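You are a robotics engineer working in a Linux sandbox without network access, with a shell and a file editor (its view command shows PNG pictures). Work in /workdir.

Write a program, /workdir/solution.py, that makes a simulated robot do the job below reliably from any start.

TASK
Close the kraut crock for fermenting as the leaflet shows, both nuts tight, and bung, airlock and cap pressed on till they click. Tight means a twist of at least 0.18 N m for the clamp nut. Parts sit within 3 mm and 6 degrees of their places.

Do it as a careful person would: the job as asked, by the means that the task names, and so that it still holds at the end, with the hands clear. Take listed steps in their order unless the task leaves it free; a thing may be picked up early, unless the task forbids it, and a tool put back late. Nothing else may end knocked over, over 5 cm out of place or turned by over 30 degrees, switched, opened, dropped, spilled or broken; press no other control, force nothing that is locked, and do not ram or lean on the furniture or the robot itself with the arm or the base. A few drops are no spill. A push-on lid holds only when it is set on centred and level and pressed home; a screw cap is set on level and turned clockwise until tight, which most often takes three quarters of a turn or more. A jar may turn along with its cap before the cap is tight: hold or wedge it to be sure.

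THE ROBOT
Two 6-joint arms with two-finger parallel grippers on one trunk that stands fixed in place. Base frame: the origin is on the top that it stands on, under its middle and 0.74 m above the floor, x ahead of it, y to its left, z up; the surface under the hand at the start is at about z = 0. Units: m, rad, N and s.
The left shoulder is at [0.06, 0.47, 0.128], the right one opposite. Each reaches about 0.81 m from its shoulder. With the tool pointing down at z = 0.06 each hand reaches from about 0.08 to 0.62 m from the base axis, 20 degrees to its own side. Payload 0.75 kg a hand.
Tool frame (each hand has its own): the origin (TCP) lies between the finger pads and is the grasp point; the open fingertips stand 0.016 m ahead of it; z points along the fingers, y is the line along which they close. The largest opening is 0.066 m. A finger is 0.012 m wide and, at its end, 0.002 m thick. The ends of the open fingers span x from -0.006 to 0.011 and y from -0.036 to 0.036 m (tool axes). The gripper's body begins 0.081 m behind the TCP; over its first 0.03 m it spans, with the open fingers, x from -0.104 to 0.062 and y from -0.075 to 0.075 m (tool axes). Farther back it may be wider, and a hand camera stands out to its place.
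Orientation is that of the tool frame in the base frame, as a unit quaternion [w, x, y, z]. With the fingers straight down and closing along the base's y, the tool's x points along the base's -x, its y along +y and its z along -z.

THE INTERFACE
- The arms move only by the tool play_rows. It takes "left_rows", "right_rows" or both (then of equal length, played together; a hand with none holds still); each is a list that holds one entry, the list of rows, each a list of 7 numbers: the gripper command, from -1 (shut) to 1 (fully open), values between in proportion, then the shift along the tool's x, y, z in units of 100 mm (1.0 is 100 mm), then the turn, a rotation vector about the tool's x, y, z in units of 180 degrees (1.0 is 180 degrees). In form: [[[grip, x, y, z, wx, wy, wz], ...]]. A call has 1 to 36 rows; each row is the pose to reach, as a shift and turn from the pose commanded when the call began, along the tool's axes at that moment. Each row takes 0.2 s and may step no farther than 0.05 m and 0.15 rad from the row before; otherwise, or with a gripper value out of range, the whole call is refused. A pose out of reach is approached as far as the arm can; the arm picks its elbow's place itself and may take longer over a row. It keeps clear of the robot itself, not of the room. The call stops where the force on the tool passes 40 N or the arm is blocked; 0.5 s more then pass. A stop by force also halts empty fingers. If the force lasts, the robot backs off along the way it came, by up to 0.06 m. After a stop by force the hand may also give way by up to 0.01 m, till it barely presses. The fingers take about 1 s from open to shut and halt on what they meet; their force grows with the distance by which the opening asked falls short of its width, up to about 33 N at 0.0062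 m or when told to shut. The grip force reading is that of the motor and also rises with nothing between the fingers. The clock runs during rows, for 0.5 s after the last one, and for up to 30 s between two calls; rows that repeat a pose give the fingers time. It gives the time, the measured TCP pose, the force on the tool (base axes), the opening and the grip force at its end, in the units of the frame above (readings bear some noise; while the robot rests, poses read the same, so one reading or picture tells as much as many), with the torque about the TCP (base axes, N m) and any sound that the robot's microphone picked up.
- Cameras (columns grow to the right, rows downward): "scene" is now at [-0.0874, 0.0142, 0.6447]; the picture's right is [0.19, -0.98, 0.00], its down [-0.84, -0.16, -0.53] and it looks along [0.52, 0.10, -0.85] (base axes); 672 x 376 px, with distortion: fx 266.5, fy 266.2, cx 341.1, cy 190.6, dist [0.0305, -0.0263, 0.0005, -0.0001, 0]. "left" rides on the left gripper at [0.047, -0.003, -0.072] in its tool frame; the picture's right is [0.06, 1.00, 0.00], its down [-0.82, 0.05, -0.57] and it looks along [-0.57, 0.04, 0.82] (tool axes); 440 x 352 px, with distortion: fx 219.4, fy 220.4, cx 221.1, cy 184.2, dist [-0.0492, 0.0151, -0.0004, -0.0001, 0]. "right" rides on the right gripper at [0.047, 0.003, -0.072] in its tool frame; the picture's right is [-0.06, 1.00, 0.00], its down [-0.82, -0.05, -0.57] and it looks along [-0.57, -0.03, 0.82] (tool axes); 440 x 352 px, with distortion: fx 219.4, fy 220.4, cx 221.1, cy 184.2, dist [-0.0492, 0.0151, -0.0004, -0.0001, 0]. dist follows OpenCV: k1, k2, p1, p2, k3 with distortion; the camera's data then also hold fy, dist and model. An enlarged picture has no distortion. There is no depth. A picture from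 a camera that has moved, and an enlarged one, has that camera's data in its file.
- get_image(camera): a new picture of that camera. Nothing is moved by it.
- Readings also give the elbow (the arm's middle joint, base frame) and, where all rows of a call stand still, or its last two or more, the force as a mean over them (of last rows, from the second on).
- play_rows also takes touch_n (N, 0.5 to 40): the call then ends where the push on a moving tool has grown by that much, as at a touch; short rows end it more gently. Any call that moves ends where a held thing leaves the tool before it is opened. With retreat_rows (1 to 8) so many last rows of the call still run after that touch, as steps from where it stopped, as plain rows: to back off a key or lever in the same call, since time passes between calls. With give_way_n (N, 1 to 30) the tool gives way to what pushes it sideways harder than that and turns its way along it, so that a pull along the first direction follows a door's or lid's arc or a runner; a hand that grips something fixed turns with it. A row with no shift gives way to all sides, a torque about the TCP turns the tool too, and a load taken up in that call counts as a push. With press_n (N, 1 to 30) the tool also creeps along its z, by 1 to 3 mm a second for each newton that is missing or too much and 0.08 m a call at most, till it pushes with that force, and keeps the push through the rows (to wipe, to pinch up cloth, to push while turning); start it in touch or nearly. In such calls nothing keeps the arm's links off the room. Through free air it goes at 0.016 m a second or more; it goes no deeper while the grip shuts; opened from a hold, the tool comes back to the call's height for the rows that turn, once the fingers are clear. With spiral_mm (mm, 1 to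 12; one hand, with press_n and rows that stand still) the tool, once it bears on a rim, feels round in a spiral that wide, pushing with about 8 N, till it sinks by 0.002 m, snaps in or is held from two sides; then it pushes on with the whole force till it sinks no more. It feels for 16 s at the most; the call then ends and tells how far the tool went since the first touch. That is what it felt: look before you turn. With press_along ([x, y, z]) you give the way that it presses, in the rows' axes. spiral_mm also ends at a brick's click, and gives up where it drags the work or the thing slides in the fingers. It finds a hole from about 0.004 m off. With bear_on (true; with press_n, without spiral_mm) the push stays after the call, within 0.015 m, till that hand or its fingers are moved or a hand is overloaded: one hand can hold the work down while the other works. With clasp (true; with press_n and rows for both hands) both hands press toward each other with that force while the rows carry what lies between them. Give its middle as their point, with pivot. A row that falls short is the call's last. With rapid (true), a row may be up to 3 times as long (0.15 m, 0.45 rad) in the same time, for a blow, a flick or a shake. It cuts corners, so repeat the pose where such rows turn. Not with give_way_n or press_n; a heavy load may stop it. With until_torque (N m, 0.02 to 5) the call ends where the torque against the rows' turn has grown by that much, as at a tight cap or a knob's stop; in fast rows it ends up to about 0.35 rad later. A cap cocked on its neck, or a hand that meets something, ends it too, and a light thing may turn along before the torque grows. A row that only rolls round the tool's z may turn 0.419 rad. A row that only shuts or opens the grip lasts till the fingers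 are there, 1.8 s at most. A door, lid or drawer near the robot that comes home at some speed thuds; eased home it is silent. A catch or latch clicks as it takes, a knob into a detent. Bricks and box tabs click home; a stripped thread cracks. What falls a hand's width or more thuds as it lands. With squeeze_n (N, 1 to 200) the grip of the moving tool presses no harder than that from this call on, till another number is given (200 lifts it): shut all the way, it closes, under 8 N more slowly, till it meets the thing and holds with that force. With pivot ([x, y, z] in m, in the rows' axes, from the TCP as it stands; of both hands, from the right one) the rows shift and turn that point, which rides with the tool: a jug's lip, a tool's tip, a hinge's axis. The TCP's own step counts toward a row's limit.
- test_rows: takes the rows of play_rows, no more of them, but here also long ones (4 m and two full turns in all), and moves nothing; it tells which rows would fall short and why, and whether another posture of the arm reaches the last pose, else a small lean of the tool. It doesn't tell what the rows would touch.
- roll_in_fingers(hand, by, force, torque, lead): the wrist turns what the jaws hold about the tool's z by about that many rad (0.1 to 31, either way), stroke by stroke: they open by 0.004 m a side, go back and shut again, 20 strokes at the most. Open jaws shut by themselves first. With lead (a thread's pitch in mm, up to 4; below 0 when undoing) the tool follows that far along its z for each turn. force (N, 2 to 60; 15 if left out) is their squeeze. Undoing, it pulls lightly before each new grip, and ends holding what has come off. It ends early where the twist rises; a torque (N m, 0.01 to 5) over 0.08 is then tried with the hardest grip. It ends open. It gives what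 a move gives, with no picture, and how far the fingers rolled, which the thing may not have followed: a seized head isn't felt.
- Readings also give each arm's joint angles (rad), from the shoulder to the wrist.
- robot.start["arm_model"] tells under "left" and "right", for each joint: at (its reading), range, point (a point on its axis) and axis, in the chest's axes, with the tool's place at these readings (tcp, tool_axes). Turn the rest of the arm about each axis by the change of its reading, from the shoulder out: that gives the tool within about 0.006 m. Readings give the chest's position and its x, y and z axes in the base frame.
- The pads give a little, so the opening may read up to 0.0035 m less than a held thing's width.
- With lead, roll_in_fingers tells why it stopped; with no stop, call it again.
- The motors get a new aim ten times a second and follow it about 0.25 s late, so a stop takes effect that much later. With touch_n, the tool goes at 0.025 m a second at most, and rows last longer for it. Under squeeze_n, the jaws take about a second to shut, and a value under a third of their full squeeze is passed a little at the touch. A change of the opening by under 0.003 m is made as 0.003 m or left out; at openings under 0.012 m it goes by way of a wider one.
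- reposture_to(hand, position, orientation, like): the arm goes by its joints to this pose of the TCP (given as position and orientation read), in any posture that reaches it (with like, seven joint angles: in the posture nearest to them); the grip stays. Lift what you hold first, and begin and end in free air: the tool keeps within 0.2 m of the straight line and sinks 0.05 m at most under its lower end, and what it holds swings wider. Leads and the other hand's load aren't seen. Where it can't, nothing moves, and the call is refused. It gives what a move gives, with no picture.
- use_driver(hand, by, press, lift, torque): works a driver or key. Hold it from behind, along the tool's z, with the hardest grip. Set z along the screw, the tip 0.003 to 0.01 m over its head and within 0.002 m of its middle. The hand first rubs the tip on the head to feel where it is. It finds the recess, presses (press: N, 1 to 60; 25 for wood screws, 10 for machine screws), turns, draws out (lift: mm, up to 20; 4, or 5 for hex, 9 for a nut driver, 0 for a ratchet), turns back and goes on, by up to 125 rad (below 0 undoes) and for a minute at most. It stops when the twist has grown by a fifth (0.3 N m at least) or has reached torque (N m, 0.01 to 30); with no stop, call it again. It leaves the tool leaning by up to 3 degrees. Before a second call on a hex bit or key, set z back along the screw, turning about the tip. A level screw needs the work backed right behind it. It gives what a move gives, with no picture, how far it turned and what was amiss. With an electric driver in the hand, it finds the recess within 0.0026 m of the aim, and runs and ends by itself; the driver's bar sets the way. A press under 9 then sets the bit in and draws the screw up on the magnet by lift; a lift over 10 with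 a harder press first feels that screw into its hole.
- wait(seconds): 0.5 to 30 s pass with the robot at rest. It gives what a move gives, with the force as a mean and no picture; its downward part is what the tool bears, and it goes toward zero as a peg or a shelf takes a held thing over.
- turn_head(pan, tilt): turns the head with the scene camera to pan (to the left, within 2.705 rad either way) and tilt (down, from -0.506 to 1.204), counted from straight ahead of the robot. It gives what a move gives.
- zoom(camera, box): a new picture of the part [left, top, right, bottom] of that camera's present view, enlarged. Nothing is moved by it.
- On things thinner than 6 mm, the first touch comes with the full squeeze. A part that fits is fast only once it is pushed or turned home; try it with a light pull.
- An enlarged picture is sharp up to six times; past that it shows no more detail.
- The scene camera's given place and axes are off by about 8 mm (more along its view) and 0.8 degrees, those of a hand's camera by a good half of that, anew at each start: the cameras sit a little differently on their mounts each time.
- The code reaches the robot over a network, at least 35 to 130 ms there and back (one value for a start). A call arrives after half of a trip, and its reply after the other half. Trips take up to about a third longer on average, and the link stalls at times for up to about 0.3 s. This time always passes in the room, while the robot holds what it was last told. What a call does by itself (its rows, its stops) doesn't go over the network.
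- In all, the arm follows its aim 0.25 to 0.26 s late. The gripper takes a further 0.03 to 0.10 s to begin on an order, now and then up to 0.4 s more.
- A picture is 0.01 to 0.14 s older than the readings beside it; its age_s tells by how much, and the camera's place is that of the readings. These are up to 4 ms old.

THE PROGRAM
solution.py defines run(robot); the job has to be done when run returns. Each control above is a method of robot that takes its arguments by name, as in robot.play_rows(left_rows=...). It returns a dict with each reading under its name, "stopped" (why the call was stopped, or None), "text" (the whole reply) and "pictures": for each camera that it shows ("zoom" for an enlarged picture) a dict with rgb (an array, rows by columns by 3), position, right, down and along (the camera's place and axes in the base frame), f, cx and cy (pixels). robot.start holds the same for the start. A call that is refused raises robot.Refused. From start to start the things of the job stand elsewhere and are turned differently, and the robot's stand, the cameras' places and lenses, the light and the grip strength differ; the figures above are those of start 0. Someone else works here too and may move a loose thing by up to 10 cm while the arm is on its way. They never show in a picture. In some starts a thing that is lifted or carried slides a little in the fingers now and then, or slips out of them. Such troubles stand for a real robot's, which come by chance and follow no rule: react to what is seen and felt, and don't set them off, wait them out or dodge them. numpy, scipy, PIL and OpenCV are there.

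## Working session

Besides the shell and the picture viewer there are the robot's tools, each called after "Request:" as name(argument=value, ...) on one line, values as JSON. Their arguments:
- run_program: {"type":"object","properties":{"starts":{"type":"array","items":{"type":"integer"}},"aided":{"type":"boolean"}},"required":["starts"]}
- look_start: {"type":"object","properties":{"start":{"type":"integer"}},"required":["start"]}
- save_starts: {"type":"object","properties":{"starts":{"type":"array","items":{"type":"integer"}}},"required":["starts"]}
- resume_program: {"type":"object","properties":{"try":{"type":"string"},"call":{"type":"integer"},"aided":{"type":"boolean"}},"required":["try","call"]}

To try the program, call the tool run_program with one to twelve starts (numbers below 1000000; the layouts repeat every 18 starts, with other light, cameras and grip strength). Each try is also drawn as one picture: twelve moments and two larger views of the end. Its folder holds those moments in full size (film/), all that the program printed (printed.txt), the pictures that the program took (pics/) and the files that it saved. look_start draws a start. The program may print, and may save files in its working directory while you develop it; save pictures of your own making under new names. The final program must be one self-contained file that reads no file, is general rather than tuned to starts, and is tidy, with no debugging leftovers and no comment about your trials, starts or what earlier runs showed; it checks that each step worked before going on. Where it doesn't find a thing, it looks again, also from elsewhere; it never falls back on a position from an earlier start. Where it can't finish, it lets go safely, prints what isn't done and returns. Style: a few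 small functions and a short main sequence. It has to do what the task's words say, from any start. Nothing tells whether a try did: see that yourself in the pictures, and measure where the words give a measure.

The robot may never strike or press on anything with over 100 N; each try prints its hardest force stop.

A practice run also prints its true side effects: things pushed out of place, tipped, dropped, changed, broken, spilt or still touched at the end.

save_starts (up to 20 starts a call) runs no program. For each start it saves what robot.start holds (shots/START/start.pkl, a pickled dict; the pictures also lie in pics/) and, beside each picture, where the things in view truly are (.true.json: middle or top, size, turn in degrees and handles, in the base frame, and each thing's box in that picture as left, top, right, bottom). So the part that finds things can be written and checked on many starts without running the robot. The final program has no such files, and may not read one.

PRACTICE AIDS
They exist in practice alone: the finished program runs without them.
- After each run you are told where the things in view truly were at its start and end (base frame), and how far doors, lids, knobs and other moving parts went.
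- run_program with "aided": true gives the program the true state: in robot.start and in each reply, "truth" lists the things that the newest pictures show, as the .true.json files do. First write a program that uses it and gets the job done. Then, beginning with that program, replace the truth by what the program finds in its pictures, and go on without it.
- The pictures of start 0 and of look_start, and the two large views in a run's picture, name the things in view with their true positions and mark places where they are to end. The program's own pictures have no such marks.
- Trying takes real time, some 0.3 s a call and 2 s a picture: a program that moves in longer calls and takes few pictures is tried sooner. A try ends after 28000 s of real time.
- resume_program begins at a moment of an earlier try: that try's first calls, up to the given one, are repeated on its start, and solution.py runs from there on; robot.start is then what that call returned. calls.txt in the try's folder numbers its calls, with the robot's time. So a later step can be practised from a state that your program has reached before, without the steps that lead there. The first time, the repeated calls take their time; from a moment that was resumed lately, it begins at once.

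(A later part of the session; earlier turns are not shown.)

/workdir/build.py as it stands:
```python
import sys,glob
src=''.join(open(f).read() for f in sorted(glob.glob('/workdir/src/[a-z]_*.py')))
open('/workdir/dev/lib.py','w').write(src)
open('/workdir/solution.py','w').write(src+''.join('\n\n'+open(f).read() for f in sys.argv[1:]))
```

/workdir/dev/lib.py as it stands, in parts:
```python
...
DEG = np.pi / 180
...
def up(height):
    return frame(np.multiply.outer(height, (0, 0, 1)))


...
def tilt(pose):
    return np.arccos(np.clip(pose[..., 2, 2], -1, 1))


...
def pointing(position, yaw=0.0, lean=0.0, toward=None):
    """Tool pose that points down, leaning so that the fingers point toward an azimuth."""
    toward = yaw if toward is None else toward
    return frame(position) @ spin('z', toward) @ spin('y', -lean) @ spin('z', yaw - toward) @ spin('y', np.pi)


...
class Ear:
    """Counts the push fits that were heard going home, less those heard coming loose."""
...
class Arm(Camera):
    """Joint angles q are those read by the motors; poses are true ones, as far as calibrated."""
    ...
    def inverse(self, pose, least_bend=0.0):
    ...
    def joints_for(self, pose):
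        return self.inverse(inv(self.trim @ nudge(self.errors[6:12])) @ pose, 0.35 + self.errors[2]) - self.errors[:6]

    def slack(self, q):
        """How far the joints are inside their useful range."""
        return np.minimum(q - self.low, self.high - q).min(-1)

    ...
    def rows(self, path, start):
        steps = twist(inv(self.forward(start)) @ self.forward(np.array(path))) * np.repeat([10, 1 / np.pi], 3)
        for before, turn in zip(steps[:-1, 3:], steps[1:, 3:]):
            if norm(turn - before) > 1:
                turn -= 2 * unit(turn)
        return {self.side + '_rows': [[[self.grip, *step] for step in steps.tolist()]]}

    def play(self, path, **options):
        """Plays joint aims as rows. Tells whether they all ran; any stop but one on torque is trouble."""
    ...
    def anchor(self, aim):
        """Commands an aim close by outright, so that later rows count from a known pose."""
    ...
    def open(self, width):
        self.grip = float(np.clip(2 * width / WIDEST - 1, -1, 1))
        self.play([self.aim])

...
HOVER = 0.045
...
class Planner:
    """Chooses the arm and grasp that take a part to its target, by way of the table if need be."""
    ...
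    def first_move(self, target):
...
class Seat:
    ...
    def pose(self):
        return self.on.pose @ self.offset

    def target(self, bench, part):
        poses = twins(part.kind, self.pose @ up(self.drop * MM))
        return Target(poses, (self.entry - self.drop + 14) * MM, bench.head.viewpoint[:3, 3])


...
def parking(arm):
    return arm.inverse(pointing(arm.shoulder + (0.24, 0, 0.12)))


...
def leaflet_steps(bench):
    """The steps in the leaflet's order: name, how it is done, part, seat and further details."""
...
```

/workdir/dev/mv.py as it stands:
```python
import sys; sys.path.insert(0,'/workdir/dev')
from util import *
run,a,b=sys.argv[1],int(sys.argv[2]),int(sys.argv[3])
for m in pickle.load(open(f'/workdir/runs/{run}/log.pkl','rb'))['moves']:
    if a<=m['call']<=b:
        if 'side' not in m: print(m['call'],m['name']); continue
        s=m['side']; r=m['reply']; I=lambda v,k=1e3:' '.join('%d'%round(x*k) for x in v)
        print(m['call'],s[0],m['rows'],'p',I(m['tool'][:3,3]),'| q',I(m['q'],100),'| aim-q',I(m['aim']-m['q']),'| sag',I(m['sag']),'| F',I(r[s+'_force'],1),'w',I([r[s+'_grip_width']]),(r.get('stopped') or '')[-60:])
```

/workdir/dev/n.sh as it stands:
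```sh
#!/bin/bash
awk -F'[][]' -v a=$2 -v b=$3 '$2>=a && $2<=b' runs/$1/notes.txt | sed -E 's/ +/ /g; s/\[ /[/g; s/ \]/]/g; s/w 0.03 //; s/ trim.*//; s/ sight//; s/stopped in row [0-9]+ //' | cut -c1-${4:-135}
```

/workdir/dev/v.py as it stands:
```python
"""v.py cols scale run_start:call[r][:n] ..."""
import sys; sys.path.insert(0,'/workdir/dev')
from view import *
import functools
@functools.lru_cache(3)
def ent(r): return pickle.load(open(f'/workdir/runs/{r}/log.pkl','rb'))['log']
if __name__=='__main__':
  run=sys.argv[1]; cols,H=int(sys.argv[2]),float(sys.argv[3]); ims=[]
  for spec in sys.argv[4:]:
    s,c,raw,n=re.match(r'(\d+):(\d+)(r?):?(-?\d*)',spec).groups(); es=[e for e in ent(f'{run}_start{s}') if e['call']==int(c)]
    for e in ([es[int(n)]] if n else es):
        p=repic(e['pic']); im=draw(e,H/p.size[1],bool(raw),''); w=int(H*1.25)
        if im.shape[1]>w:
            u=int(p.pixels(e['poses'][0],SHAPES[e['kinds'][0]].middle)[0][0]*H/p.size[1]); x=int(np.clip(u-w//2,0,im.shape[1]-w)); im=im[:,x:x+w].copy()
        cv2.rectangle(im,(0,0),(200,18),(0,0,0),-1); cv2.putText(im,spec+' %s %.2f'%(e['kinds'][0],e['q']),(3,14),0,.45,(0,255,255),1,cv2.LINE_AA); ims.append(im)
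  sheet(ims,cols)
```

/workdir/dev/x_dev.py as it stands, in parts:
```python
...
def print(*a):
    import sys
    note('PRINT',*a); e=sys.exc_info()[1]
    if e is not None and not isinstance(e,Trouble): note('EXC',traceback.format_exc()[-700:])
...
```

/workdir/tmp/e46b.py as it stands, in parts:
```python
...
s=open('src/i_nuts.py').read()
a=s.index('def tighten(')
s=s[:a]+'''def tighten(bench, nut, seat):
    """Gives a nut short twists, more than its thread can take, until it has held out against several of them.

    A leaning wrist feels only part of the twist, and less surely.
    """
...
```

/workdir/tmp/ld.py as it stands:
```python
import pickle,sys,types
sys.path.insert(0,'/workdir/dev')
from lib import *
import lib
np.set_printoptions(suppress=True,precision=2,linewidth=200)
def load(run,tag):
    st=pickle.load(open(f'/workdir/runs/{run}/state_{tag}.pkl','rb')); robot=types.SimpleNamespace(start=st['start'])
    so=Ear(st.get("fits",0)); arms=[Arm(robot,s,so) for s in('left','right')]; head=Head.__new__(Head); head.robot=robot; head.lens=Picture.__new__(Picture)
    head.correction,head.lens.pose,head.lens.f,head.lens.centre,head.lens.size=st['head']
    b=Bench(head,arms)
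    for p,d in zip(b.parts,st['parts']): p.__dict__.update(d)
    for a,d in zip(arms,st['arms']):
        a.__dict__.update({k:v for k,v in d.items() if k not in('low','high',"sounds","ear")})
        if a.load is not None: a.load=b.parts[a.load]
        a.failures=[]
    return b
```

```bash
cd /workdir && dev/n.sh 046_start156 414 510 170; python3 dev/mv.py 046_start156 440 500; cat dev/z.py
```

```text
[414] seal l 0.7 0.7 own 0.60/0.66 [-0.4 -0.1 119.2] mis [0.4 0.3 0.2]
[414] == saved seal 616 s cpu 86
[437] picked lid right cost 2.9 lean 29 w 43.2 [0.3 0.4 1.1 -0.2 0.3 -0.2]
[472] picked lid left cost 0.1 lean 1 w 43.2 [-0.2 0.1 -2.5 0.2 0.3 0.1]
[476] lid l 0.88 0.82 own 0.88/0.97 [-0.8 -0.3 183.7] mis [0.9 47.9 0.5]
[479] lid l 0.9 0.81 own 0.90/0.96 [-0.5 -1.2 168.] mis [1.3 32.2 0.2]
[490] lid l 0.91 0.84 own 0.91/0.97 [-0.2 1.3 157.9] mis [1.3 22.1 3.5]
[497] lid l 0.24 0.51 own 0.25/0.40 [3.1 1.1 135.7] mis [3.3 -0.1 0.9]
[497] PRINT trying again: the lid does not sit right
[504] PRINT trying again: the crock is not to be seen
[507] PRINT trying again: the crock is not to be seen
[510] PRINT trying again: the crock is not to be seen
440 r 30 p 201 148 76 | q 129 78 97 31 97 -79 | aim-q 0 -6 -10 5 -2 -6 | sag 0 -1 -6 -3 -1 4 | F 0 0 4 w 43 
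442 r 5 p 204 146 41 | q 128 81 103 34 89 -84 | aim-q 0 -1 -11 7 -4 -1 | sag -1 2 -8 -1 2 1 | F 1 2 4 w 43 
443 r 2 p 203 147 37 | q 128 82 103 34 88 -84 | aim-q 2 0 -11 13 -3 -8 | sag 0 6 -9 1 2 2 | F 1 1 4 w 43 
444 r 4 p 201 147 30 | q 128 83 103 35 88 -84 | aim-q 0 -4 -13 6 -1 -7 | sag 0 9 -10 5 2 -1 | F -7 -23 0 w 43 
445 r 4 p 200 147 29 | q 128 83 103 35 87 -85 | aim-q 0 6 -13 3 2 -3 | sag 0 9 -10 5 2 -1 | F -6 -23 6 w 43 
446 r 4 p 200 148 29 | q 128 83 103 35 87 -85 | aim-q 0 11 -8 1 2 -2 | sag 0 9 -10 5 2 -1 | F -3 -14 10 w 43 
447 r 4 p 200 149 29 | q 128 83 103 35 88 -85 | aim-q 0 15 -4 2 1 -3 | sag 0 9 -10 5 2 -1 | F -3 -12 12 w 43 
448 r 4 p 201 149 29 | q 128 83 103 35 87 -85 | aim-q 1 19 -7 -3 6 -2 | sag 0 9 -10 5 2 -1 | F 3 7 17 w 43 
449 r 4 p 201 149 29 | q 128 83 103 35 87 -85 | aim-q 0 24 -10 -3 10 -2 | sag 0 9 -10 5 2 -1 | F -3 -10 12 w 43 
450 r 2 p 200 149 29 | q 128 83 103 36 87 -85 | aim-q 0 -22 -13 4 -2 1 | sag 0 9 -10 5 2 -1 | F 1 4 -1 w 43 
451 r 1 p 200 150 29 | q 128 83 103 35 87 -85 | aim-q 0 -23 -11 5 -3 1 | sag 0 9 -10 5 2 -1 | F -4 -14 -2 w 60 
452 r 6 p 199 150 68 | q 129 80 95 33 98 -79 | aim-q -1 -52 -14 -2 3 3 | sag 0 9 -10 5 2 -1 | F 0 -1 -8 w 60 
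454 play_rows
455 r 30 p 307 -461 249 | q 0 -39 189 0 164 -1 | aim-q 1 -20 -2 0 5 12 | sag 0 2 -6 4 -1 -1 | F 12 1 5 w 60 
456 reposture_to
457 l 1 p 301 474 258 | q 0 -40 190 0 165 0 | aim-q 2 -12 -3 -3 -3 2 | sag -5 -3 3 3 -3 -5 | F 2 0 0 w 60 
459 l 15 p 199 148 75 | q -119 10 200 2 104 -60 | aim-q 4 1 -4 1 0 8 | sag -5 -3 3 3 -3 -5 | F 1 -1 6 w 60 
461 l 1 p 199 148 74 | q -119 10 200 2 103 -60 | aim-q 5 1 -6 1 1 8 | sag 1 -2 -1 0 1 4 | F 1 0 6 w 60 
462 l 3 p 197 153 56 | q -119 12 205 1 96 -59 | aim-q 5 2 -5 -6 5 11 | sag 1 -2 -1 0 1 4 | F 0 -3 7 w 60 
463 l 4 p 197 152 36 | q -119 16 207 2 91 -59 | aim-q 3 -2 2 -4 -1 7 | sag 2 0 -3 -1 6 5 | F -1 0 6 w 60 
464 l 15 p 197 153 35 | q -118 16 207 1 90 -59 | aim-q 1 -19 -2 -1 -3 0 | sag 2 -1 -1 -1 6 4 | F 2 -3 -2 w 60 
465 l 4 p 197 153 33 | q -118 17 207 1 90 -59 | aim-q 1 6 -3 1 -1 -1 | sag 2 -1 -1 -1 6 4 | F -4 9 8 w 60 
466 l 4 p 197 153 33 | q -118 17 207 1 90 -59 | aim-q 2 13 -2 0 -3 1 | sag 2 -1 -1 -1 6 4 | F -4 12 12 w 60 
467 l 4 p 197 153 33 | q -118 17 207 1 90 -59 | aim-q 1 19 -1 2 -5 -1 | sag 2 -1 -1 -1 6 4 | F -4 6 21 w 60 
468 l 4 p 197 153 33 | q -118 17 207 1 90 -59 | aim-q 1 24 -1 2 -5 -1 | sag 2 -1 -1 -1 6 4 | F -6 9 21 w 60 
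469 l 2 p 197 153 33 | q -118 17 207 1 90 -58 | aim-q 0 -19 -6 1 4 1 | sag 2 -1 -1 -1 6 4 | F -1 1 -4 w 60 
470 l 1 p 197 154 33 | q -118 17 207 1 90 -58 | aim-q -1 -18 -6 -1 2 2 | sag 2 -1 -1 -1 6 4 | F -4 5 0 w 43 
471 l 6 p 198 155 77 | q -118 9 201 1 106 -58 | aim-q 0 -42 -10 -2 4 3 | sag 2 -1 -1 -1 6 4 | F 0 -1 -10 w 43 
474 l 18 p 418 141 204 | q -76 46 102 1 166 2 | aim-q 4 -33 8 0 -14 7 | sag 2 -4 1 -1 2 4 | F 12 -12 5 w 43 
477 l 15 p 419 140 188 | q -76 46 107 1 161 3 | aim-q -1 -21 -7 1 1 -4 | sag 2 3 4 -1 -3 4 | F 2 -2 0 w 43 
480 l 15 p 419 140 184 | q -76 46 109 1 160 3 | aim-q -1 -21 -5 -1 -3 -5 | sag 2 3 4 -1 -3 4 | F -4 4 -4 w 43 
481 l 15 p 419 139 183 | q -76 46 109 1 160 2 | aim-q 0 -21 -9 -1 2 -1 | sag 0 3 2 -1 -3 2 | F -7 5 -5 w 43 
482 l 15 p 418 139 182 | q -76 46 109 1 160 2 | aim-q 0 -21 -16 -1 7 -1 | sag 0 3 -1 -1 0 2 | F -3 2 -3 w 43 
483 l 15 p 419 140 185 | q -76 46 108 1 160 3 | aim-q -1 -21 -12 -1 1 -5 | sag 0 3 -6 -1 3 3 | F -8 7 -8 w 43 
484 l 15 p 418 138 186 | q -76 46 108 1 161 2 | aim-q 0 -21 -8 0 -1 0 | sag 0 3 -6 -1 2 2 | F -12 10 -8 w 43 
485 l 4 p 419 138 182 | q -76 47 107 1 161 2 | aim-q 0 1 -3 0 -4 -1 | sag 0 3 -6 -1 2 2 | F -13 14 0 w 43 
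486 l 4 p 419 138 182 | q -76 47 107 1 161 2 | aim-q 0 8 -3 0 -4 -1 | sag 0 3 -6 -1 2 2 | F -5 6 9 w 43 
487 l 4 p 420 138 179 | q -76 48 108 1 161 3 | aim-q 0 13 -6 -3 -1 -3 | sag 0 3 -6 -1 2 2 | F -13 13 5 w 43 
488 l 4 p 420 138 179 | q -76 48 107 1 162 3 | aim-q 0 11 4 -2 -12 -4 | sag 0 3 -6 -1 2 2 | F -17 15 5 w 43 
491 l 7 p 419 138 174 | q -76 51 104 0 165 3 | aim-q 4 23 -2 -5 -8 -9 | sag 0 3 -6 -1 2 2 | F -18 16 8 w 43 
492 l 2 p 419 137 176 | q -76 51 103 0 166 3 | aim-q 0 -24 -4 1 -6 -4 | sag 0 3 -6 -1 2 2 | F -1 0 2 w 43 
493 l 1 p 419 137 176 | q -76 51 103 0 166 3 | aim-q 0 -24 -3 1 -5 -2 | sag 0 3 -6 -1 2 2 | F -6 5 -3 w 60 
494 l 6 p 420 137 223 | q -76 54 82 0 183 3 | aim-q -1 -7 -8 -1 1 0 | sag 0 3 -6 -1 2 2 | F -17 18 -11 w 60 
495 l 1 p 420 137 223 | q -76 54 82 0 183 3 | aim-q -1 -8 -7 -1 0 0 | sag 0 1 -1 -1 -2 2 | F -17 16 -11 w 60 
498 l 7 p 391 163 271 | q -76 40 89 0 191 3 | aim-q 0 -46 4 -1 6 2 | sag 0 1 -1 -1 -2 2 | F 14 -13 6 w 60 
500 l 13 p 304 469 256 | q 0 -39 189 0 163 0 | aim-q 6 -24 5 -1 -6 2 | sag 0 -2 2 -1 -1 2 | F 11 -1 7 w 60 
"""z.py run cols size radius_mm start:call[r]:n ... crops round first body"""
import sys; sys.path.insert(0,'/workdir/dev')
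from v import *
run=sys.argv[1]; cols,H,R=int(sys.argv[2]),int(sys.argv[3]),float(sys.argv[4]); ims=[]
for spec in sys.argv[5:]:
    s,c,raw,n=re.match(r'(\d+):(\d+)(r?):?(-?\d*)',spec).groups(); es=[e for e in ent(f'{run}_start{s}') if e['call']==int(c)]
    for e in ([es[int(n)]] if n else es):
        p=repic(e['pic']); uv,z=p.pixels(e['poses'][0],SHAPES[e['kinds'][0]].middle); r=R*MM*p.f/float(z); k=H/2/r
        M=np.array([[k,0,H/2-k*uv[0]],[0,k,H/2-k*uv[1]]])
        im=cv2.warpAffine((255*(p.rgb[...,::-1]/255.)**.65).astype(np.uint8),M,(H,H),flags=cv2.INTER_CUBIC)
        if not raw:
            B=[(SHAPES[a],T) for a,T in zip(e['kinds'],e['poses'])]; D=p.depths(B)
            for j,(sh,T) in enumerate(B):
                for u,v in p.pixels(T,sh.points[p.visible(sh,T,D)])[0]@M[:,:2].T+M[:,2]: cv2.circle(im,(int(u*8),int(v*8)),8,(0,255,0) if j else (255,0,255),-1,cv2.LINE_AA,3)
        cv2.putText(im,spec,(3,14),0,.45,(0,255,255),1,cv2.LINE_AA); ims.append(im)
sheet(ims,cols)
```

```bash
cd /workdir && grep TEST runs/046_start160/notes.txt | head -2; grep TEST runs/046_start161/notes.txt | head -2; grep -h -B1 -A1 'fell short' runs/046_start15[8]/notes.txt runs/046_start16[47]/notes.txt | cut -c1-150; cat > tmp/p46.py <<'EOF'
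import sys; sys.path.insert(0,'tmp')
from ld import *
for run,tag,kind in (('046_start160','again2','cap'),('046_start161','bung','cup'),('046_start158','cup','bell'),('046_start158','again2','cap'),('046_start167','again2','cap')):
    b=load(run,tag); step=[s for s in leaflet_steps(b) if s[2].kind==kind][0]; part,seat=step[2:4]
    pl=Planner(b,part); m=pl.first_move(seat.target(b,part)); a=m.arm
    T=up(HOVER)@part.pose@m.grasp; q=a.joints_for(T); q0=a.joints_for(part.pose@m.grasp)
    print(run,kind,part.pose[:3,3],a.side,'cost %.1f'%m.cost,'lean %.0f'%(180-tilt(T)/DEG),'q',q,q0,'z axis',T[:3,2],'x axis',T[:3,0],'errors',a.errors[:6]/DEG)
EOF
python3 tmp/p46.py
```

```text
[1629] TEST right hand would fall short: row 13, 14 (row 13: the arm would meet the robot's body; short by 0.005 m and 0.035 rad; no clear posture reaches the last pose from here)
[1630] TEST right hand would fall short: row 16 (row 16: the arm would meet the robot's body; short by 0.034 m and 0.0 rad; no clear posture reaches the last pose from here)
[1205] TEST right hand would fall short: row 27 (row 27: the arm would meet the robot's body; short by 0.021 m and 0.0 rad; no clear posture reaches the last pose from here)
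[1206] TEST right hand would fall short: row 24, 25 (row 24: the arm would meet the robot's body; short by 0.009 m and 0.105 rad; no clear posture reaches the last pose from here)
[1767] == saved cup 2821 s cpu 301
[1785] PRINT trying again: the arm was held up: it fell short
[1803] PRINT trying again: the arm was held up: it fell short
[1822] PRINT trying again: the arm was held up: it fell short
[1845] picked bell right cost 6.2 lean 40 w 20.7 [-0.9 -1.2 -1.3 -0.6 -0.3 -0.4]
--
[1883] == saved again2 2969 s cpu 338
[1900] PRINT trying again: the arm was held up: it fell short
[1924] picked cap right cost 2.1 lean 20 w 38.9 [-0.6  0.9 -1.5  0.2  0.   0. ]
--
[1615] PRINT trying again: the cup has shifted too far in the fingers
[1623] PRINT trying again: the arm was held up: it fell short
[1669] picked cup left cost 6.8 lean 1 w 31.8 [ 2.  -1.1  0.2 -0.5 -0.2  0.1]
--
[2054] == saved again2 2957 s cpu 345
[2068] PRINT trying again: the arm was held up: it fell short
[2093] picked cap right cost 5.6 lean 39 w 38.8 [-1.1  0.3 -0.4 -0.1 -0.1 -0.4]
046_start160 cap [ 0.19 -0.4   0.  ] right cost 1.5 lean 10 q [ 0.69 -0.46  2.61 -0.14  1.17  2.47] [ 0.69 -0.32  2.69 -0.16  0.94  2.51] z axis [-0.03 -0.17 -0.98] x axis [ 0.17  0.97 -0.17] errors [ 0.25  0.27 -0.58  0.7  -1.98  1.77]
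046_start161 cup [ 0.18 -0.37  0.02] right cost 8.3 lean 21 q [ 1.12 -0.35  2.54 -0.13  1.31 -2.  ] [ 1.12 -0.21  2.61 -0.13  1.1  -1.98] z axis [-0.07 -0.34 -0.94] x axis [ 1.    0.02 -0.08] errors [-0.59 -0.33 -0.04  1.73  0.17 -1.09]
046_start158 bell [-0.   -0.32  0.  ] right cost 3.2 lean 30 q [ 1.32 -0.4   2.62  0.54  1.15  0.99] [ 1.32 -0.24  2.69  0.62  0.95  0.84] z axis [-0.5   0.   -0.87] x axis [-0.87  0.    0.5 ] errors [ 0.13 -0.35 -0.32  0.96 -0.23  2.27]
046_start158 cap [ 0.11 -0.34  0.  ] right cost 1.9 lean 20 q [ 0.97 -0.3   2.52  0.19  1.22 -2.67] [ 0.97 -0.15  2.59  0.22  1.02 -2.72] z axis [-0.32 -0.12 -0.94] x axis [ 0.88  0.32 -0.34] errors [ 0.13 -0.35 -0.32  0.96 -0.23  2.27]
046_start167 cap [ 0.14 -0.3   0.  ] right cost 5.3 lean 40 q [ 0.42 -0.29  2.66  0.75  1.12 -2.37] [ 0.42 -0.09  2.72  0.85  0.94 -2.58] z axis [-0.41  0.49 -0.77] x axis [ 0.49 -0.59 -0.64] errors [ 0.07 -0.33  0.35  0.34  0.44  3.02]
```

```bash
cd /workdir && python3 - <<'EOF'
import pickle,glob,numpy as np
np.set_printoptions(suppress=True,precision=2,linewidth=200)
for f in sorted(glob.glob('runs/04[0-6]_start*/log.pkl')):
    try: d=pickle.load(open(f,'rb'))
    except Exception as e: continue
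    ms=d['moves']
    for i,m in enumerate(ms):
        t=m['reply'].get('text','')
        if "robot's body" in t or 'fell short' in t or 'short' in t:
            l=[x for x in t.split('\n') if 'body' in x or 'short' in x]
            s='left' if 'left hand' in l[0] else 'right'
            print(f[5:17],m['call'],l[0][:170],np.array(m['reply'][s+'_joint angles']),m['reply'][s+'_position'])
EOF
```

```text
042_start116 2315 right hand out of reach, approached as far as the arm can: row 6 (row 6: joint 6 at its end (1 is at the shoulder); short by 0.017 m and 0.087 rad) [ 1.07  0.27  0.    2.02 -2.75 -0.23  3.07] [0.2762, -0.0377, 0.0463]
042_start116 2318 right hand out of reach, approached as far as the arm can: row 4 (row 4: joint 6 at its end (1 is at the shoulder); short by 0.01 m and 0.017 rad) [ 1.03  0.24  0.    2.02 -2.75 -0.26  3.06] [0.2875, -0.0496, 0.0523]
042_start116 2326 right hand out of reach, approached as far as the arm can: row 4 (row 4: joint 6 at its end (1 is at the shoulder); short by 0.011 m and 0.017 rad) [ 0.97  0.15  0.    1.97 -2.76 -0.43  3.07] [0.2999, -0.0616, 0.0992]
045_start153 1516 right hand out of reach, approached as far as the arm can: row 2 (row 2: the arm would meet the robot's body; short by 0.012 m and 0.017 rad) [ 0.9  -0.41  0.    2.65  0.07  0.99  0.42] [0.146, -0.3424, 0.043]
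046_start158 1784 right hand out of reach, approached as far as the arm can: row 1 (row 1: the arm would meet the robot's body; short by 0.004 m and 0.017 rad) [ 1.33 -0.26  0.    2.67  0.61  0.98  0.88] [0.0045, -0.2984, 0.0364]
046_start158 1802 right hand out of reach, approached as far as the arm can: row 2 (row 2: the arm would meet the robot's body; short by 0.004 m and 0.0 rad) [ 1.18 -0.21  0.    2.66  0.71  1.11 -2.47] [0.004, -0.2999, 0.0472]
046_start158 1821 right hand out of reach, approached as far as the arm can: row 3 (row 3: the arm would meet the robot's body; short by 0.011 m and 0.035 rad) [ 1.33 -0.26  0.    2.68  0.61  0.95  0.85] [0.0062, -0.2956, 0.0339]
046_start158 1899 right hand out of reach, approached as far as the arm can: row 1 (row 1: the arm would meet the robot's body; short by 0.005 m and 0.017 rad) [ 0.96 -0.16  0.    2.59  0.21  1.02 -2.72] [0.1157, -0.3267, 0.0196]
046_start164 1622 right hand out of reach, approached as far as the arm can: row 5 (row 5: the arm would meet the robot's body; short by 0.004 m and 0.017 rad) [ 1.34  0.31  0.    1.92 -0.58  0.47 -1.74] [0.2189, -0.0134, 0.0447]
046_start167 2067 right hand out of reach, approached as far as the arm can: row 1 (row 1: the arm would meet the robot's body; short by 0.009 m and 0.0 rad) [ 0.42 -0.21  0.    2.69  0.79  1.03 -2.43] [0.1454, -0.2979, 0.0423]
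```

```bash
cd /workdir && dev/n.sh 046_start157 395 565 150 | grep -v 'h 1'; echo; dev/n.sh 046_start157 790 1010 150 | grep -v 'torque grew'; dev/n.sh 046_start157 1335 1365 150;  python3 dev/mv.py 046_start157 890 930
```

```text
[409] stone l 0.72 0.8 own 0.87/0.94 [-1. -31. 94.2] mis [1.7 0.6 1.6]
[409] == saved chk2 590 s cpu 85
[429] STOP (left hand): the held thing left the tool
[430] PRINT trying again: the arm was held up: (left hand): the held thing left the tool; the commanded pose is now the measured one
[453] PRINT trying again: missed the seal
[475] STOP (left hand): the force on the tool passed its limit at 40 N (the readings are from after the 
[476] PRINT trying again: the arm was held up: (left hand): the force on the tool passed its limit at 40 N (the readings are from after the stop); the
[498] PRINT trying again: missed the seal
[522] picked seal left cost 3.3 lean 1 w 7.0 [-2.4 0.2 4.2 -0.2 0.6 -0.1]
[527] seal l 0.56 0.69 own 0.67/0.53 [4.7 0. 140.] mis [4.7 21. 4.7]
[530] seal l 0.72 0.68 own 0.87/0.51 [-0.6 1.3 130.7] mis [1.4 11.8 1.4]
[540] seal l 0.74 0.79 own 0.79/1.00 [-1.8 -0.3 127.1] mis [1.8 8.1 2.4]
[543] seal l 0.76 0.7 own 0.93/0.58 [-0.5 -1.1 135.4] mis [1.2 16.5 1.5]
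[545] seal l 0.75 0.85 own 0.96/1.00 [-2. -1.5 137.3] mis [2.5 18.4 2.5]
[553] seal l 0.79 0.85 own 0.96/1.00 [0.2 0.5 126.6] mis [0.6 7.7 0.9]
[558] seal l 0.75 0.85 own 0.96/0.98 [-0.3 -0.2 120.8] mis [0.4 1.8 0.3]
[564] seal l 0.86 0.73 own 0.87/0.79 [-0. -0.8 119.1] mis [0.8 0.1 0.2]
[564] == saved seal 777 s cpu 115

[799] h 139.7 turns 3.44 T 0.05
[801] nut l 0.97 0.87 own 1.00/0.00 [80. -0.6 145.8] mis [0.6 -2.2 0.5]
[814] h 138.3 turns 4.30 T 0.09
[816] nut l 0.99 0.9 own 1.00/0.00 [79.9 -0.6 145.1] mis [0.6 -2.9 0.6]
[823] STOP (left hand): the held thing left the tool
[824] PRINT trying again: the arm was held up: (left hand): the held thing left the tool; the commanded pose is now the measured one
[837] stroke left 25 0.0
[839] nut l 0.68 0.87 own 0.66/1.00 [80.1 -0.6 144.1] mis [0.6 -3.9 0.3]
[855] h 136.7 turns 4.96 T 0.06
[857] nut l 0.83 0.85 own 0.94/1.00 [79.9 -0.6 144.2] mis [0.6 -3.8 0.9]
[861] PRINT trying again: missed the nut
[874] stroke left 21 0.0
[876] nut l 0.83 0.88 own 0.73/1.00 [80. -0.2 143.6] mis [0.2 -4.4 0.4]
[886] h 136.2 turns 5.10 T 0.09
[888] nut l 0.9 0.86 own 0.99/0.56 [80.1 0.1 144.6] mis [0.1 -3.4 0.7]
[889] == saved start1 1237 s cpu 162
[908] PRINT trying again: missed the bung
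[927] PRINT trying again: the bung is not where it was
[965] picked nut left cost 12.6 lean 48 w 25.9 [-0.2 -0.4 2.6 -1. -0.2 -0.5]
[999] picked nut right cost 1.4 lean 18 w 26.6 [-0.6 1.9 3. 1. 0.1 -0.2]
[1003] nut r 0.83 0.87 own 1.00/0.99 [-79.2 -0.8 173.5] mis [1.2 25.5 0.8]
[1006] nut r 0.83 0.86 own 1.00/0.81 [-80. 1. 163.6] mis [1. 15.6 0.7]
[1335] h 138.0 turns 6.06 T inf
[1337] nut l 0.75 0.84 own 0.95/0.00 [78.9 -0.4 145.3] mis [1.2 -2.7 0.4]
[1344] STOP (left hand): the held thing left the tool
[1345] PRINT trying again: the arm was held up: (left hand): the held thing left the tool; the commanded pose is now the measured one
[1360] stroke left 28 0.0
[1362] nut l 0.82 0.84 own 0.85/0.92 [80. 0.3 143.3] mis [0.3 -4.7 0.4]
[1363] == saved run1 1947 s cpu 245
891 l 17 p 307 467 240 | q 0 -39 189 -1 164 0 | aim-q 6 -25 9 0 -1 9 | sag 2 -1 0 -2 -3 2 | F 11 -2 4 w 42 
892 reposture_to
898 l 1 p 301 462 242 | q 0 -39 190 -1 164 0 | aim-q 1 -23 -1 0 -2 5 | sag 3 -1 4 1 -5 4 | F 10 0 4 w 45 
900 l 19 p 541 69 74 | q -56 80 91 -47 112 -191 | aim-q 1 5 -38 -3 9 -9 | sag 3 -1 4 1 -5 4 | F -17 12 0 w 45 
902 l 1 p 541 69 74 | q -56 80 91 -47 112 -191 | aim-q 1 3 -35 -3 8 -8 | sag 3 8 -11 1 5 -1 | F -16 12 -1 w 45 
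903 l 3 p 544 63 57 | q -57 85 89 -47 110 -191 | aim-q 2 1 -29 -6 9 1 | sag 3 8 -11 1 5 -1 | F -18 11 1 w 45 
904 l 4 p 544 63 34 | q -57 88 90 -48 108 -189 | aim-q 5 -11 -2 -9 -6 11 | sag 4 10 -14 0 10 -1 | F -13 7 2 w 45 
905 l 4 p 543 63 29 | q -57 88 91 -48 107 -188 | aim-q 4 -4 -12 -7 4 4 | sag 4 6 -8 -3 5 3 | F -12 8 1 w 45 
906 l 4 p 543 63 28 | q -57 89 91 -49 107 -188 | aim-q 4 -6 -6 -5 0 1 | sag 4 6 -8 -3 5 3 | F -4 1 5 w 45 
907 l 2 p 545 63 33 | q -57 89 89 -48 109 -188 | aim-q 2 -24 2 -4 -8 4 | sag 4 6 -8 -3 5 3 | F -13 8 -2 w 45 
908 l 1 p 545 63 33 | q -57 88 89 -48 108 -188 | aim-q 2 -23 0 -5 -5 3 | sag 4 6 -8 -3 5 3 | F -4 3 1 w 0 
909 l 1 p 545 63 33 | q -57 89 89 -48 108 -188 | aim-q 2 -23 1 -5 -5 3 | sag 4 6 -8 -3 5 3 | F -5 3 0 w 8 
910 l 7 p 532 73 79 | q -57 77 95 -47 114 -190 | aim-q 2 -47 -10 1 9 -6 | sag 4 6 -8 -3 5 3 | F 21 -14 -3 w 8 
912 l 18 p 302 465 244 | q 1 -39 189 0 165 1 | aim-q -4 -25 1 3 0 -1 | sag 4 3 -9 -3 4 1 | F 11 -2 3 w 8 
913 reposture_to
919 l 1 p 302 465 244 | q 1 -39 189 0 165 1 | aim-q -3 -23 -1 3 -1 -1 | sag -1 1 -4 -2 -1 -2 | F 8 1 3 w 44 
921 play_rows
922 l 21 p 544 59 79 | q -53 79 99 -68 103 138 | aim-q -2 -9 -12 -6 -3 8 | sag -1 1 -4 -2 -1 -2 | F -18 11 1 w 44 
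928 l 7 p 539 62 126 | q -53 73 94 -64 112 130 | aim-q 0 -51 -11 -4 5 2 | sag 0 1 -2 -2 1 1 | F 1 -1 -8 w 44 
930 play_rows
```

View /workdir/runs/046_start157/film.png

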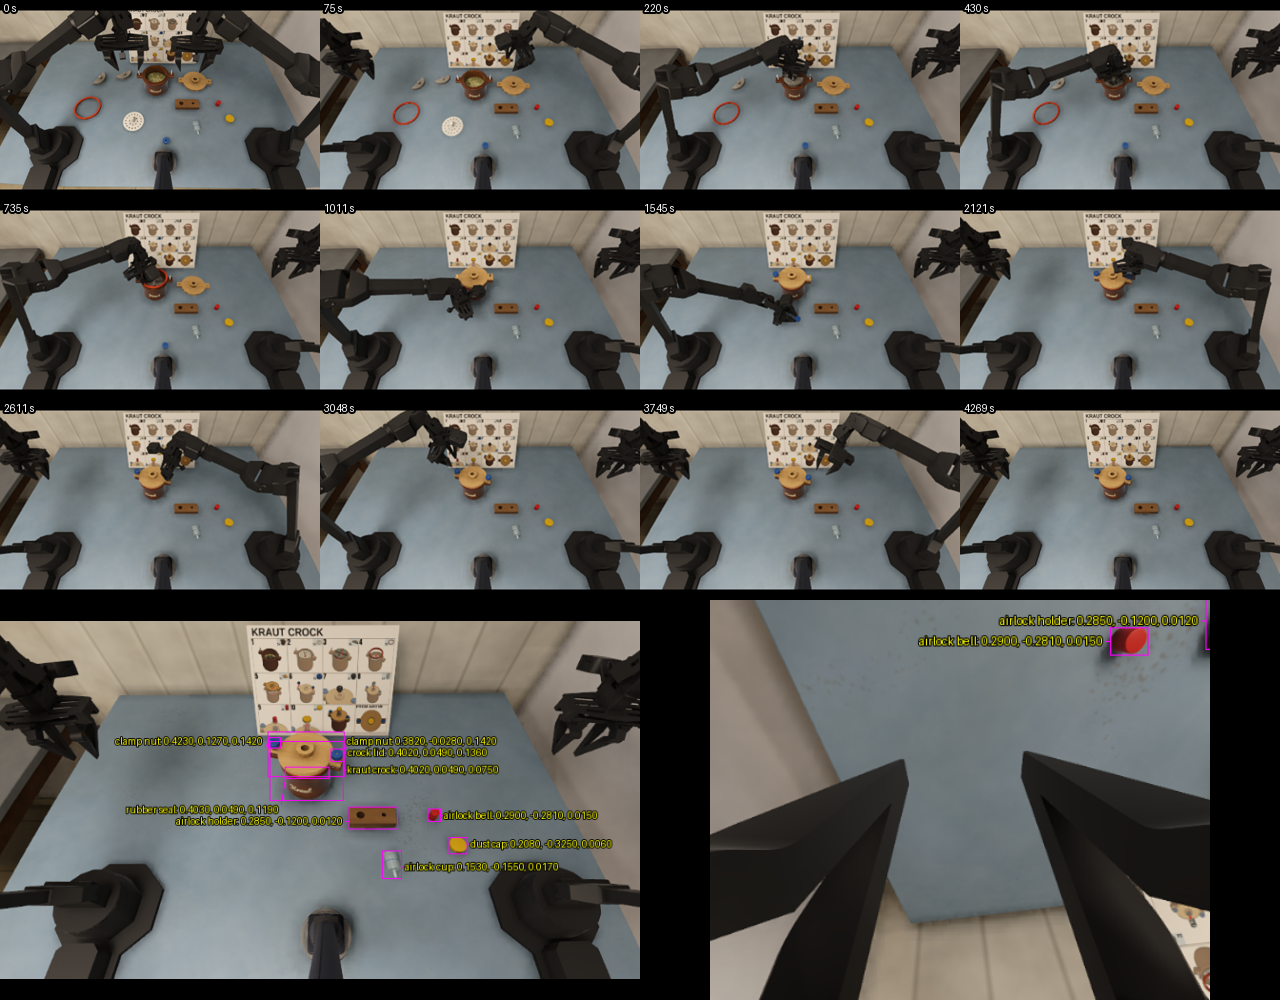

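```bash
cd /workdir
cat > dev/x_keep.py <<'EOF'
import pickle,re,os
def run(robot):
    ear=Ear(); rng=np.random.default_rng(int(abs(robot.start['left_position'][0])*1e4)+os.getpid()); out=[]
    arms=[Arm(robot,s,ear) for s in('left','right')]
    for arm in arms: arm.play([parking(arm)]); arm.anchor(arm.aim)
    while len(out)<300:
        arm=arms[len(out)%2]; az=rng.uniform(-.6,1.25)*-arm.sign; z=rng.uniform(.01,.2); yaw=rng.uniform(-np.pi,np.pi); lean=rng.uniform(-50,50)*DEG
        rs=np.arange(.33,.079,-.01)
        T=np.array([pointing(arm.shoulder*(1,1,0)+(r*np.cos(az),r*np.sin(az),z),yaw,lean) for r in rs])
        q=arm.inverse(T); ok=np.cumprod((arm.slack(q)>-.02)&(np.r_[0,abs(np.diff(q,axis=0)).max(1)]<.5)).astype(bool)
        if ok.sum()<10: continue
        lead=list(np.linspace(arm.aim,q[0],10)[1:-1])
        text=robot.test_rows(**arm.rows(lead+list(q[ok]),arm.aim))['text']
        out.append(dict(side=arm.side,q=q[ok],lead=len(lead),text=text))
    pickle.dump(dict(out=out,start=robot.start),open('keep.pkl','wb'))
EOF
python3 build.py dev/x_keep.py
```

```text
(no output)
```

Request:
run_program(starts=[156,157,160,161,158,159])

```text
start 156: the program ran to its end; ended at 26 s after 304 calls; force stops 0; side effects: none; picture: runs/047_start156/film.png
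truly, at the start (base frame, m): kraut crock middle [0.412, 0.138, 0.075], turned -11.0 degrees; pressing grid middle [0.083, 0.199, 0.019], turned -97.0 degrees; weight stone middle [0.49, 0.441, 0.016], turned 92.0 degrees; weight stone middle [0.347, 0.294, 0.016], turned -26.0 degrees; rubber seal middle [0.283, 0.512, 0.004], turned -49.0 degrees; crock lid middle [0.449, -0.096, 0.013], turned -85.0 degrees; airlock bell middle [0.213, 0.045, 0.015], turned -145.0 degrees; clamp nut middle [0.113, 0.055, 0.008], turned -85.0 degrees; clamp nut middle [0.229, 0.325, 0.008], turned 134.0 degrees; rubber bung middle [0.223, -0.246, 0.012], turned -101.0 degrees; airlock cup middle [0.228, -0.146, 0.017], turned 107.0 degrees; dust cap middle [0.331, -0.198, 0.006], turned 116.0 degrees; airlock holder middle [0.285, -0.02, 0.012], turned -90.0 degrees; kraut crock leaflet middle [0.663, 0.152, 0.133], turned -97.0 degrees
truly, at the end (base frame, m): kraut crock middle [0.412, 0.138, 0.075], turned -11.0 degrees; pressing grid middle [0.083, 0.199, 0.019], turned -97.0 degrees; weight stone middle [0.49, 0.441, 0.016], turned 92.0 degrees; weight stone middle [0.347, 0.294, 0.016], turned -26.0 degrees; rubber seal middle [0.283, 0.512, 0.004], turned -49.0 degrees; crock lid middle [0.449, -0.096, 0.013], turned -85.0 degrees; airlock bell middle [0.213, 0.045, 0.015], turned -145.0 degrees; clamp nut middle [0.113, 0.055, 0.008], turned -85.0 degrees; clamp nut middle [0.229, 0.325, 0.008], turned 134.0 degrees; rubber bung middle [0.223, -0.246, 0.012], turned -101.0 degrees; airlock cup middle [0.228, -0.146, 0.017], turned 107.0 degrees; dust cap middle [0.331, -0.198, 0.006], turned 116.0 degrees

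start 157: the program ran to its end; ended at 27 s after 304 calls; force stops 0; side effects: none; picture: runs/047_start157/film.png
truly, at the start (base frame, m): kraut crock middle [0.398, 0.043, 0.075], turned -90.0 degrees; pressing grid middle [0.193, 0.149, 0.019], turned -138.0 degrees; weight stone middle [0.484, 0.233, 0.016], turned 121.0 degrees; weight stone middle [0.456, 0.367, 0.016], turned 156.0 degrees; rubber seal middle [0.268, 0.396, 0.004], turned -8.0 degrees; crock lid middle [0.446, -0.178, 0.013], turned 86.0 degrees; airlock bell middle [0.29, -0.281, 0.015], turned 18.0 degrees; clamp nut middle [0.095, -0.01, 0.008], turned -75.0 degrees; rubber bung middle [0.54, 0.059, 0.012], turned 168.0 degrees; airlock cup middle [0.153, -0.155, 0.017], turned 8.0 degrees; dust cap middle [0.208, -0.325, 0.006], turned 140.0 degrees; airlock holder middle [0.285, -0.12, 0.012], turned -90.0 degrees
truly, at the end (base frame, m): kraut crock middle [0.398, 0.043, 0.075], turned -90.0 degrees; pressing grid middle [0.193, 0.149, 0.019], turned -138.0 degrees; weight stone middle [0.484, 0.233, 0.016], turned 121.0 degrees; weight stone middle [0.456, 0.367, 0.016], turned 156.0 degrees; rubber seal middle [0.268, 0.396, 0.004], turned -8.0 degrees; crock lid middle [0.446, -0.178, 0.013], turned 86.0 degrees; airlock bell middle [0.29, -0.281, 0.015], turned 18.0 degrees; clamp nut middle [0.095, -0.01, 0.008], turned -75.0 degrees; rubber bung middle [0.54, 0.059, 0.012], turned 168.0 degrees; airlock cup middle [0.153, -0.155, 0.017], turned 8.0 degrees; dust cap middle [0.208, -0.325, 0.006], turned 140.0 degrees; airlock holder middle [0.285, -0.12, 0.012], turned -90.0 degrees

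start 160: the program ran to its end; ended at 42 s after 304 calls; force stops 0; side effects: none; picture: runs/047_start160/film.png
truly, at the start (base frame, m): kraut crock middle [0.379, -0.094, 0.075], turned -97.0 degrees; pressing grid middle [0.02, 0.155, 0.019], turned 22.0 degrees; weight stone middle [0.297, 0.088, 0.016], turned 149.0 degrees; weight stone middle [0.403, 0.272, 0.016], turned 161.0 degrees; rubber seal middle [0.207, 0.346, 0.004], turned 128.0 degrees; crock lid middle [0.308, -0.35, 0.013], turned -84.0 degrees; airlock bell middle [0.027, -0.227, 0.015], turned 44.0 degrees; clamp nut middle [0.389, 0.114, 0.008], turned -89.0 degrees; clamp nut middle [0.137, -0.105, 0.008], turned 127.0 degrees; rubber bung middle [0.135, -0.254, 0.012], turned 107.0 degrees; airlock cup middle [0.148, 0.004, 0.017], turned 100.0 degrees; dust cap middle [0.179, -0.395, 0.006], turned 153.0 degrees; airlock holder middle [0.185, -0.22, 0.012], turned -90.0 degrees; kraut crock leaflet middle [0.59, -0.023, 0.133], turned -91.0 degrees
truly, at the end (base frame, m): kraut crock middle [0.379, -0.094, 0.075], turned -97.0 degrees; pressing grid middle [0.02, 0.155, 0.019], turned 22.0 degrees; weight stone middle [0.297, 0.088, 0.016], turned 149.0 degrees; weight stone middle [0.403, 0.272, 0.016], turned 161.0 degrees; rubber seal middle [0.207, 0.346, 0.004], turned 128.0 degrees; crock lid middle [0.308, -0.35, 0.013], turned -84.0 degrees; airlock bell middle [0.027, -0.227, 0.015], turned 44.0 degrees; clamp nut middle [0.389, 0.114, 0.008], turned -89.0 degrees; clamp nut middle [0.137, -0.105, 0.008], turned 127.0 degrees; rubber bung middle [0.135, -0.254, 0.012], turned 107.0 degrees; airlock cup middle [0.148, 0.004, 0.017], turned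 100.0 degrees; dust cap middle [0.179, -0.395, 0.006], turned 153.0 degrees; airlock holder middle [0.185, -0.22, 0.012], turned -90.0 degrees

start 161: the program ran to its end; ended at 43 s after 304 calls; force stops 0; side effects: none; picture: runs/047_start161/film.png
truly, at the start (base frame, m): kraut crock middle [0.316, 0.018, 0.075], turned -88.0 degrees; pressing grid middle [0.16, 0.068, 0.019], turned 104.0 degrees; weight stone middle [0.163, 0.331, 0.016], turned 140.0 degrees; weight stone middle [0.469, 0.154, 0.016], turned 51.0 degrees; rubber seal middle [0.441, 0.334, 0.004], turned -132.0 degrees; crock lid middle [0.412, -0.282, 0.013], turned 169.0 degrees; airlock bell middle [0.489, -0.041, 0.015], turned 92.0 degrees; clamp nut middle [0.158, -0.109, 0.008], turned 108.0 degrees; clamp nut middle [0.25, -0.273, 0.008], turned 26.0 degrees; rubber bung middle [0.375, -0.135, 0.012], turned 33.0 degrees; airlock cup middle [0.139, -0.367, 0.017], turned 3.0 degrees; dust cap middle [0.403, -0.428, 0.006], turned -130.0 degrees; kraut crock leaflet middle [0.639, -0.043, 0.133], turned -90.0 degrees; airlock holder middle [0.235, -0.17, 0.012], turned -90.0 degrees
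truly, at the end (base frame, m): kraut crock middle [0.316, 0.018, 0.075], turned -88.0 degrees; pressing grid middle [0.16, 0.068, 0.019], turned 104.0 degrees; weight stone middle [0.163, 0.331, 0.016], turned 140.0 degrees; weight stone middle [0.469, 0.154, 0.016], turned 51.0 degrees; rubber seal middle [0.441, 0.334, 0.004], turned -132.0 degrees; crock lid middle [0.412, -0.282, 0.013], turned 169.0 degrees; airlock bell middle [0.489, -0.041, 0.015], turned 92.0 degrees; clamp nut middle [0.158, -0.109, 0.008], turned 108.0 degrees; clamp nut middle [0.25, -0.273, 0.008], turned 26.0 degrees; rubber bung middle [0.375, -0.135, 0.012], turned 33.0 degrees; airlock cup middle [0.139, -0.367, 0.017], turned 3.0 degrees; dust cap middle [0.403, -0.428, 0.006], turned -130.0 degrees; airlock holder middle [0.235, -0.17, 0.012], turned -90.0 degrees

start 158: the program ran to its end; ended at 46 s after 304 calls; force stops 0; side effects: none; picture: runs/047_start158/film.png
truly, at the start (base frame, m): kraut crock middle [0.37, -0.04, 0.075], turned 20.0 degrees; pressing grid middle [0.092, 0.17, 0.019], turned -104.0 degrees; weight stone middle [0.289, 0.126, 0.016], turned -59.0 degrees; weight stone middle [0.432, 0.128, 0.016], turned -97.0 degrees; rubber seal middle [0.228, 0.386, 0.004], turned 71.0 degrees; crock lid middle [0.343, -0.31, 0.013], turned -108.0 degrees; airlock bell middle [-0.003, -0.298, 0.015], turned -44.0 degrees; clamp nut middle [0.202, 0.051, 0.008], turned -102.0 degrees; clamp nut middle [0.026, -0.248, 0.008], turned -35.0 degrees; rubber bung middle [0.16, -0.005, 0.012], turned 58.0 degrees; airlock cup middle [0.106, -0.19, 0.017], turned 179.0 degrees; dust cap middle [0.112, -0.325, 0.006], turned 119.0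 degrees; airlock holder middle [0.185, -0.17, 0.012], turned -90.0 degrees; kraut crock leaflet middle [0.597, -0.018, 0.133], turned -90.0 degrees
truly, at the end (base frame, m): kraut crock middle [0.37, -0.04, 0.075], turned 20.0 degrees; pressing grid middle [0.092, 0.17, 0.019], turned -104.0 degrees; weight stone middle [0.289, 0.126, 0.016], turned -59.0 degrees; weight stone middle [0.432, 0.128, 0.016], turned -97.0 degrees; rubber seal middle [0.228, 0.386, 0.004], turned 71.0 degrees; crock lid middle [0.343, -0.31, 0.013], turned -108.0 degrees; airlock bell middle [-0.003, -0.298, 0.015], turned -44.0 degrees; clamp nut middle [0.202, 0.051, 0.008], turned -102.0 degrees; clamp nut middle [0.026, -0.248, 0.008], turned -35.0 degrees; rubber bung middle [0.16, -0.005, 0.012], turned 58.0 degrees; airlock cup middle [0.106, -0.19, 0.017], turned 179.0 degrees; dust cap middle [0.112, -0.325, 0.006], turned 119.0 degrees; airlock holder middle [0.185, -0.17, 0.012], turned -90.0 degrees

start 159: the program ran to its end; ended at 36 s after 304 calls; force stops 0; side effects: none; picture: runs/047_start159/film.png
truly, at the start (base frame, m): kraut crock middle [0.381, -0.014, 0.075], turned -97.0 degrees; pressing grid middle [0.136, 0.048, 0.019], turned 15.0 degrees; weight stone middle [0.353, 0.156, 0.016], turned 83.0 degrees; weight stone middle [0.504, 0.159, 0.016], turned 49.0 degrees; rubber seal middle [0.424, 0.361, 0.004], turned -63.0 degrees; crock lid middle [0.482, -0.233, 0.013], turned 89.0 degrees; airlock bell middle [0.097, -0.239, 0.015], turned 100.0 degrees; clamp nut middle [0.257, -0.105, 0.008], turned -55.0 degrees; clamp nut middle [0.11, -0.291, 0.008], turned 43.0 degrees; rubber bung middle [0.242, -0.012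, 0.012], turned 0.0 degrees; airlock cup middle [0.422, -0.432, 0.017], turned -150.0 degrees; dust cap middle [0.263, -0.346, 0.006], turned -122.0 degrees; airlock holder middle [0.285, -0.22, 0.012], turned -90.0 degrees; kraut crock leaflet middle [0.701, -0.04, 0.133], turned -90.0 degrees
truly, at the end (base frame, m): kraut crock middle [0.381, -0.014, 0.075], turned -97.0 degrees; pressing grid middle [0.136, 0.048, 0.019], turned 15.0 degrees; weight stone middle [0.353, 0.156, 0.016], turned 83.0 degrees; weight stone middle [0.504, 0.159, 0.016], turned 49.0 degrees; rubber seal middle [0.424, 0.361, 0.004], turned -63.0 degrees; crock lid middle [0.482, -0.233, 0.013], turned 89.0 degrees; airlock bell middle [0.097, -0.239, 0.015], turned 100.0 degrees; clamp nut middle [0.257, -0.105, 0.008], turned -55.0 degrees; clamp nut middle [0.11, -0.291, 0.008], turned 43.0 degrees; rubber bung middle [0.242, -0.012, 0.012], turned 0.0 degrees; airlock cup middle [0.422, -0.432, 0.017], turned -150.0 degrees; dust cap middle [0.263, -0.346, 0.006], turned -122.0 degrees; airlock holder middle [0.285, -0.22, 0.012], turned -90.0 degrees
```

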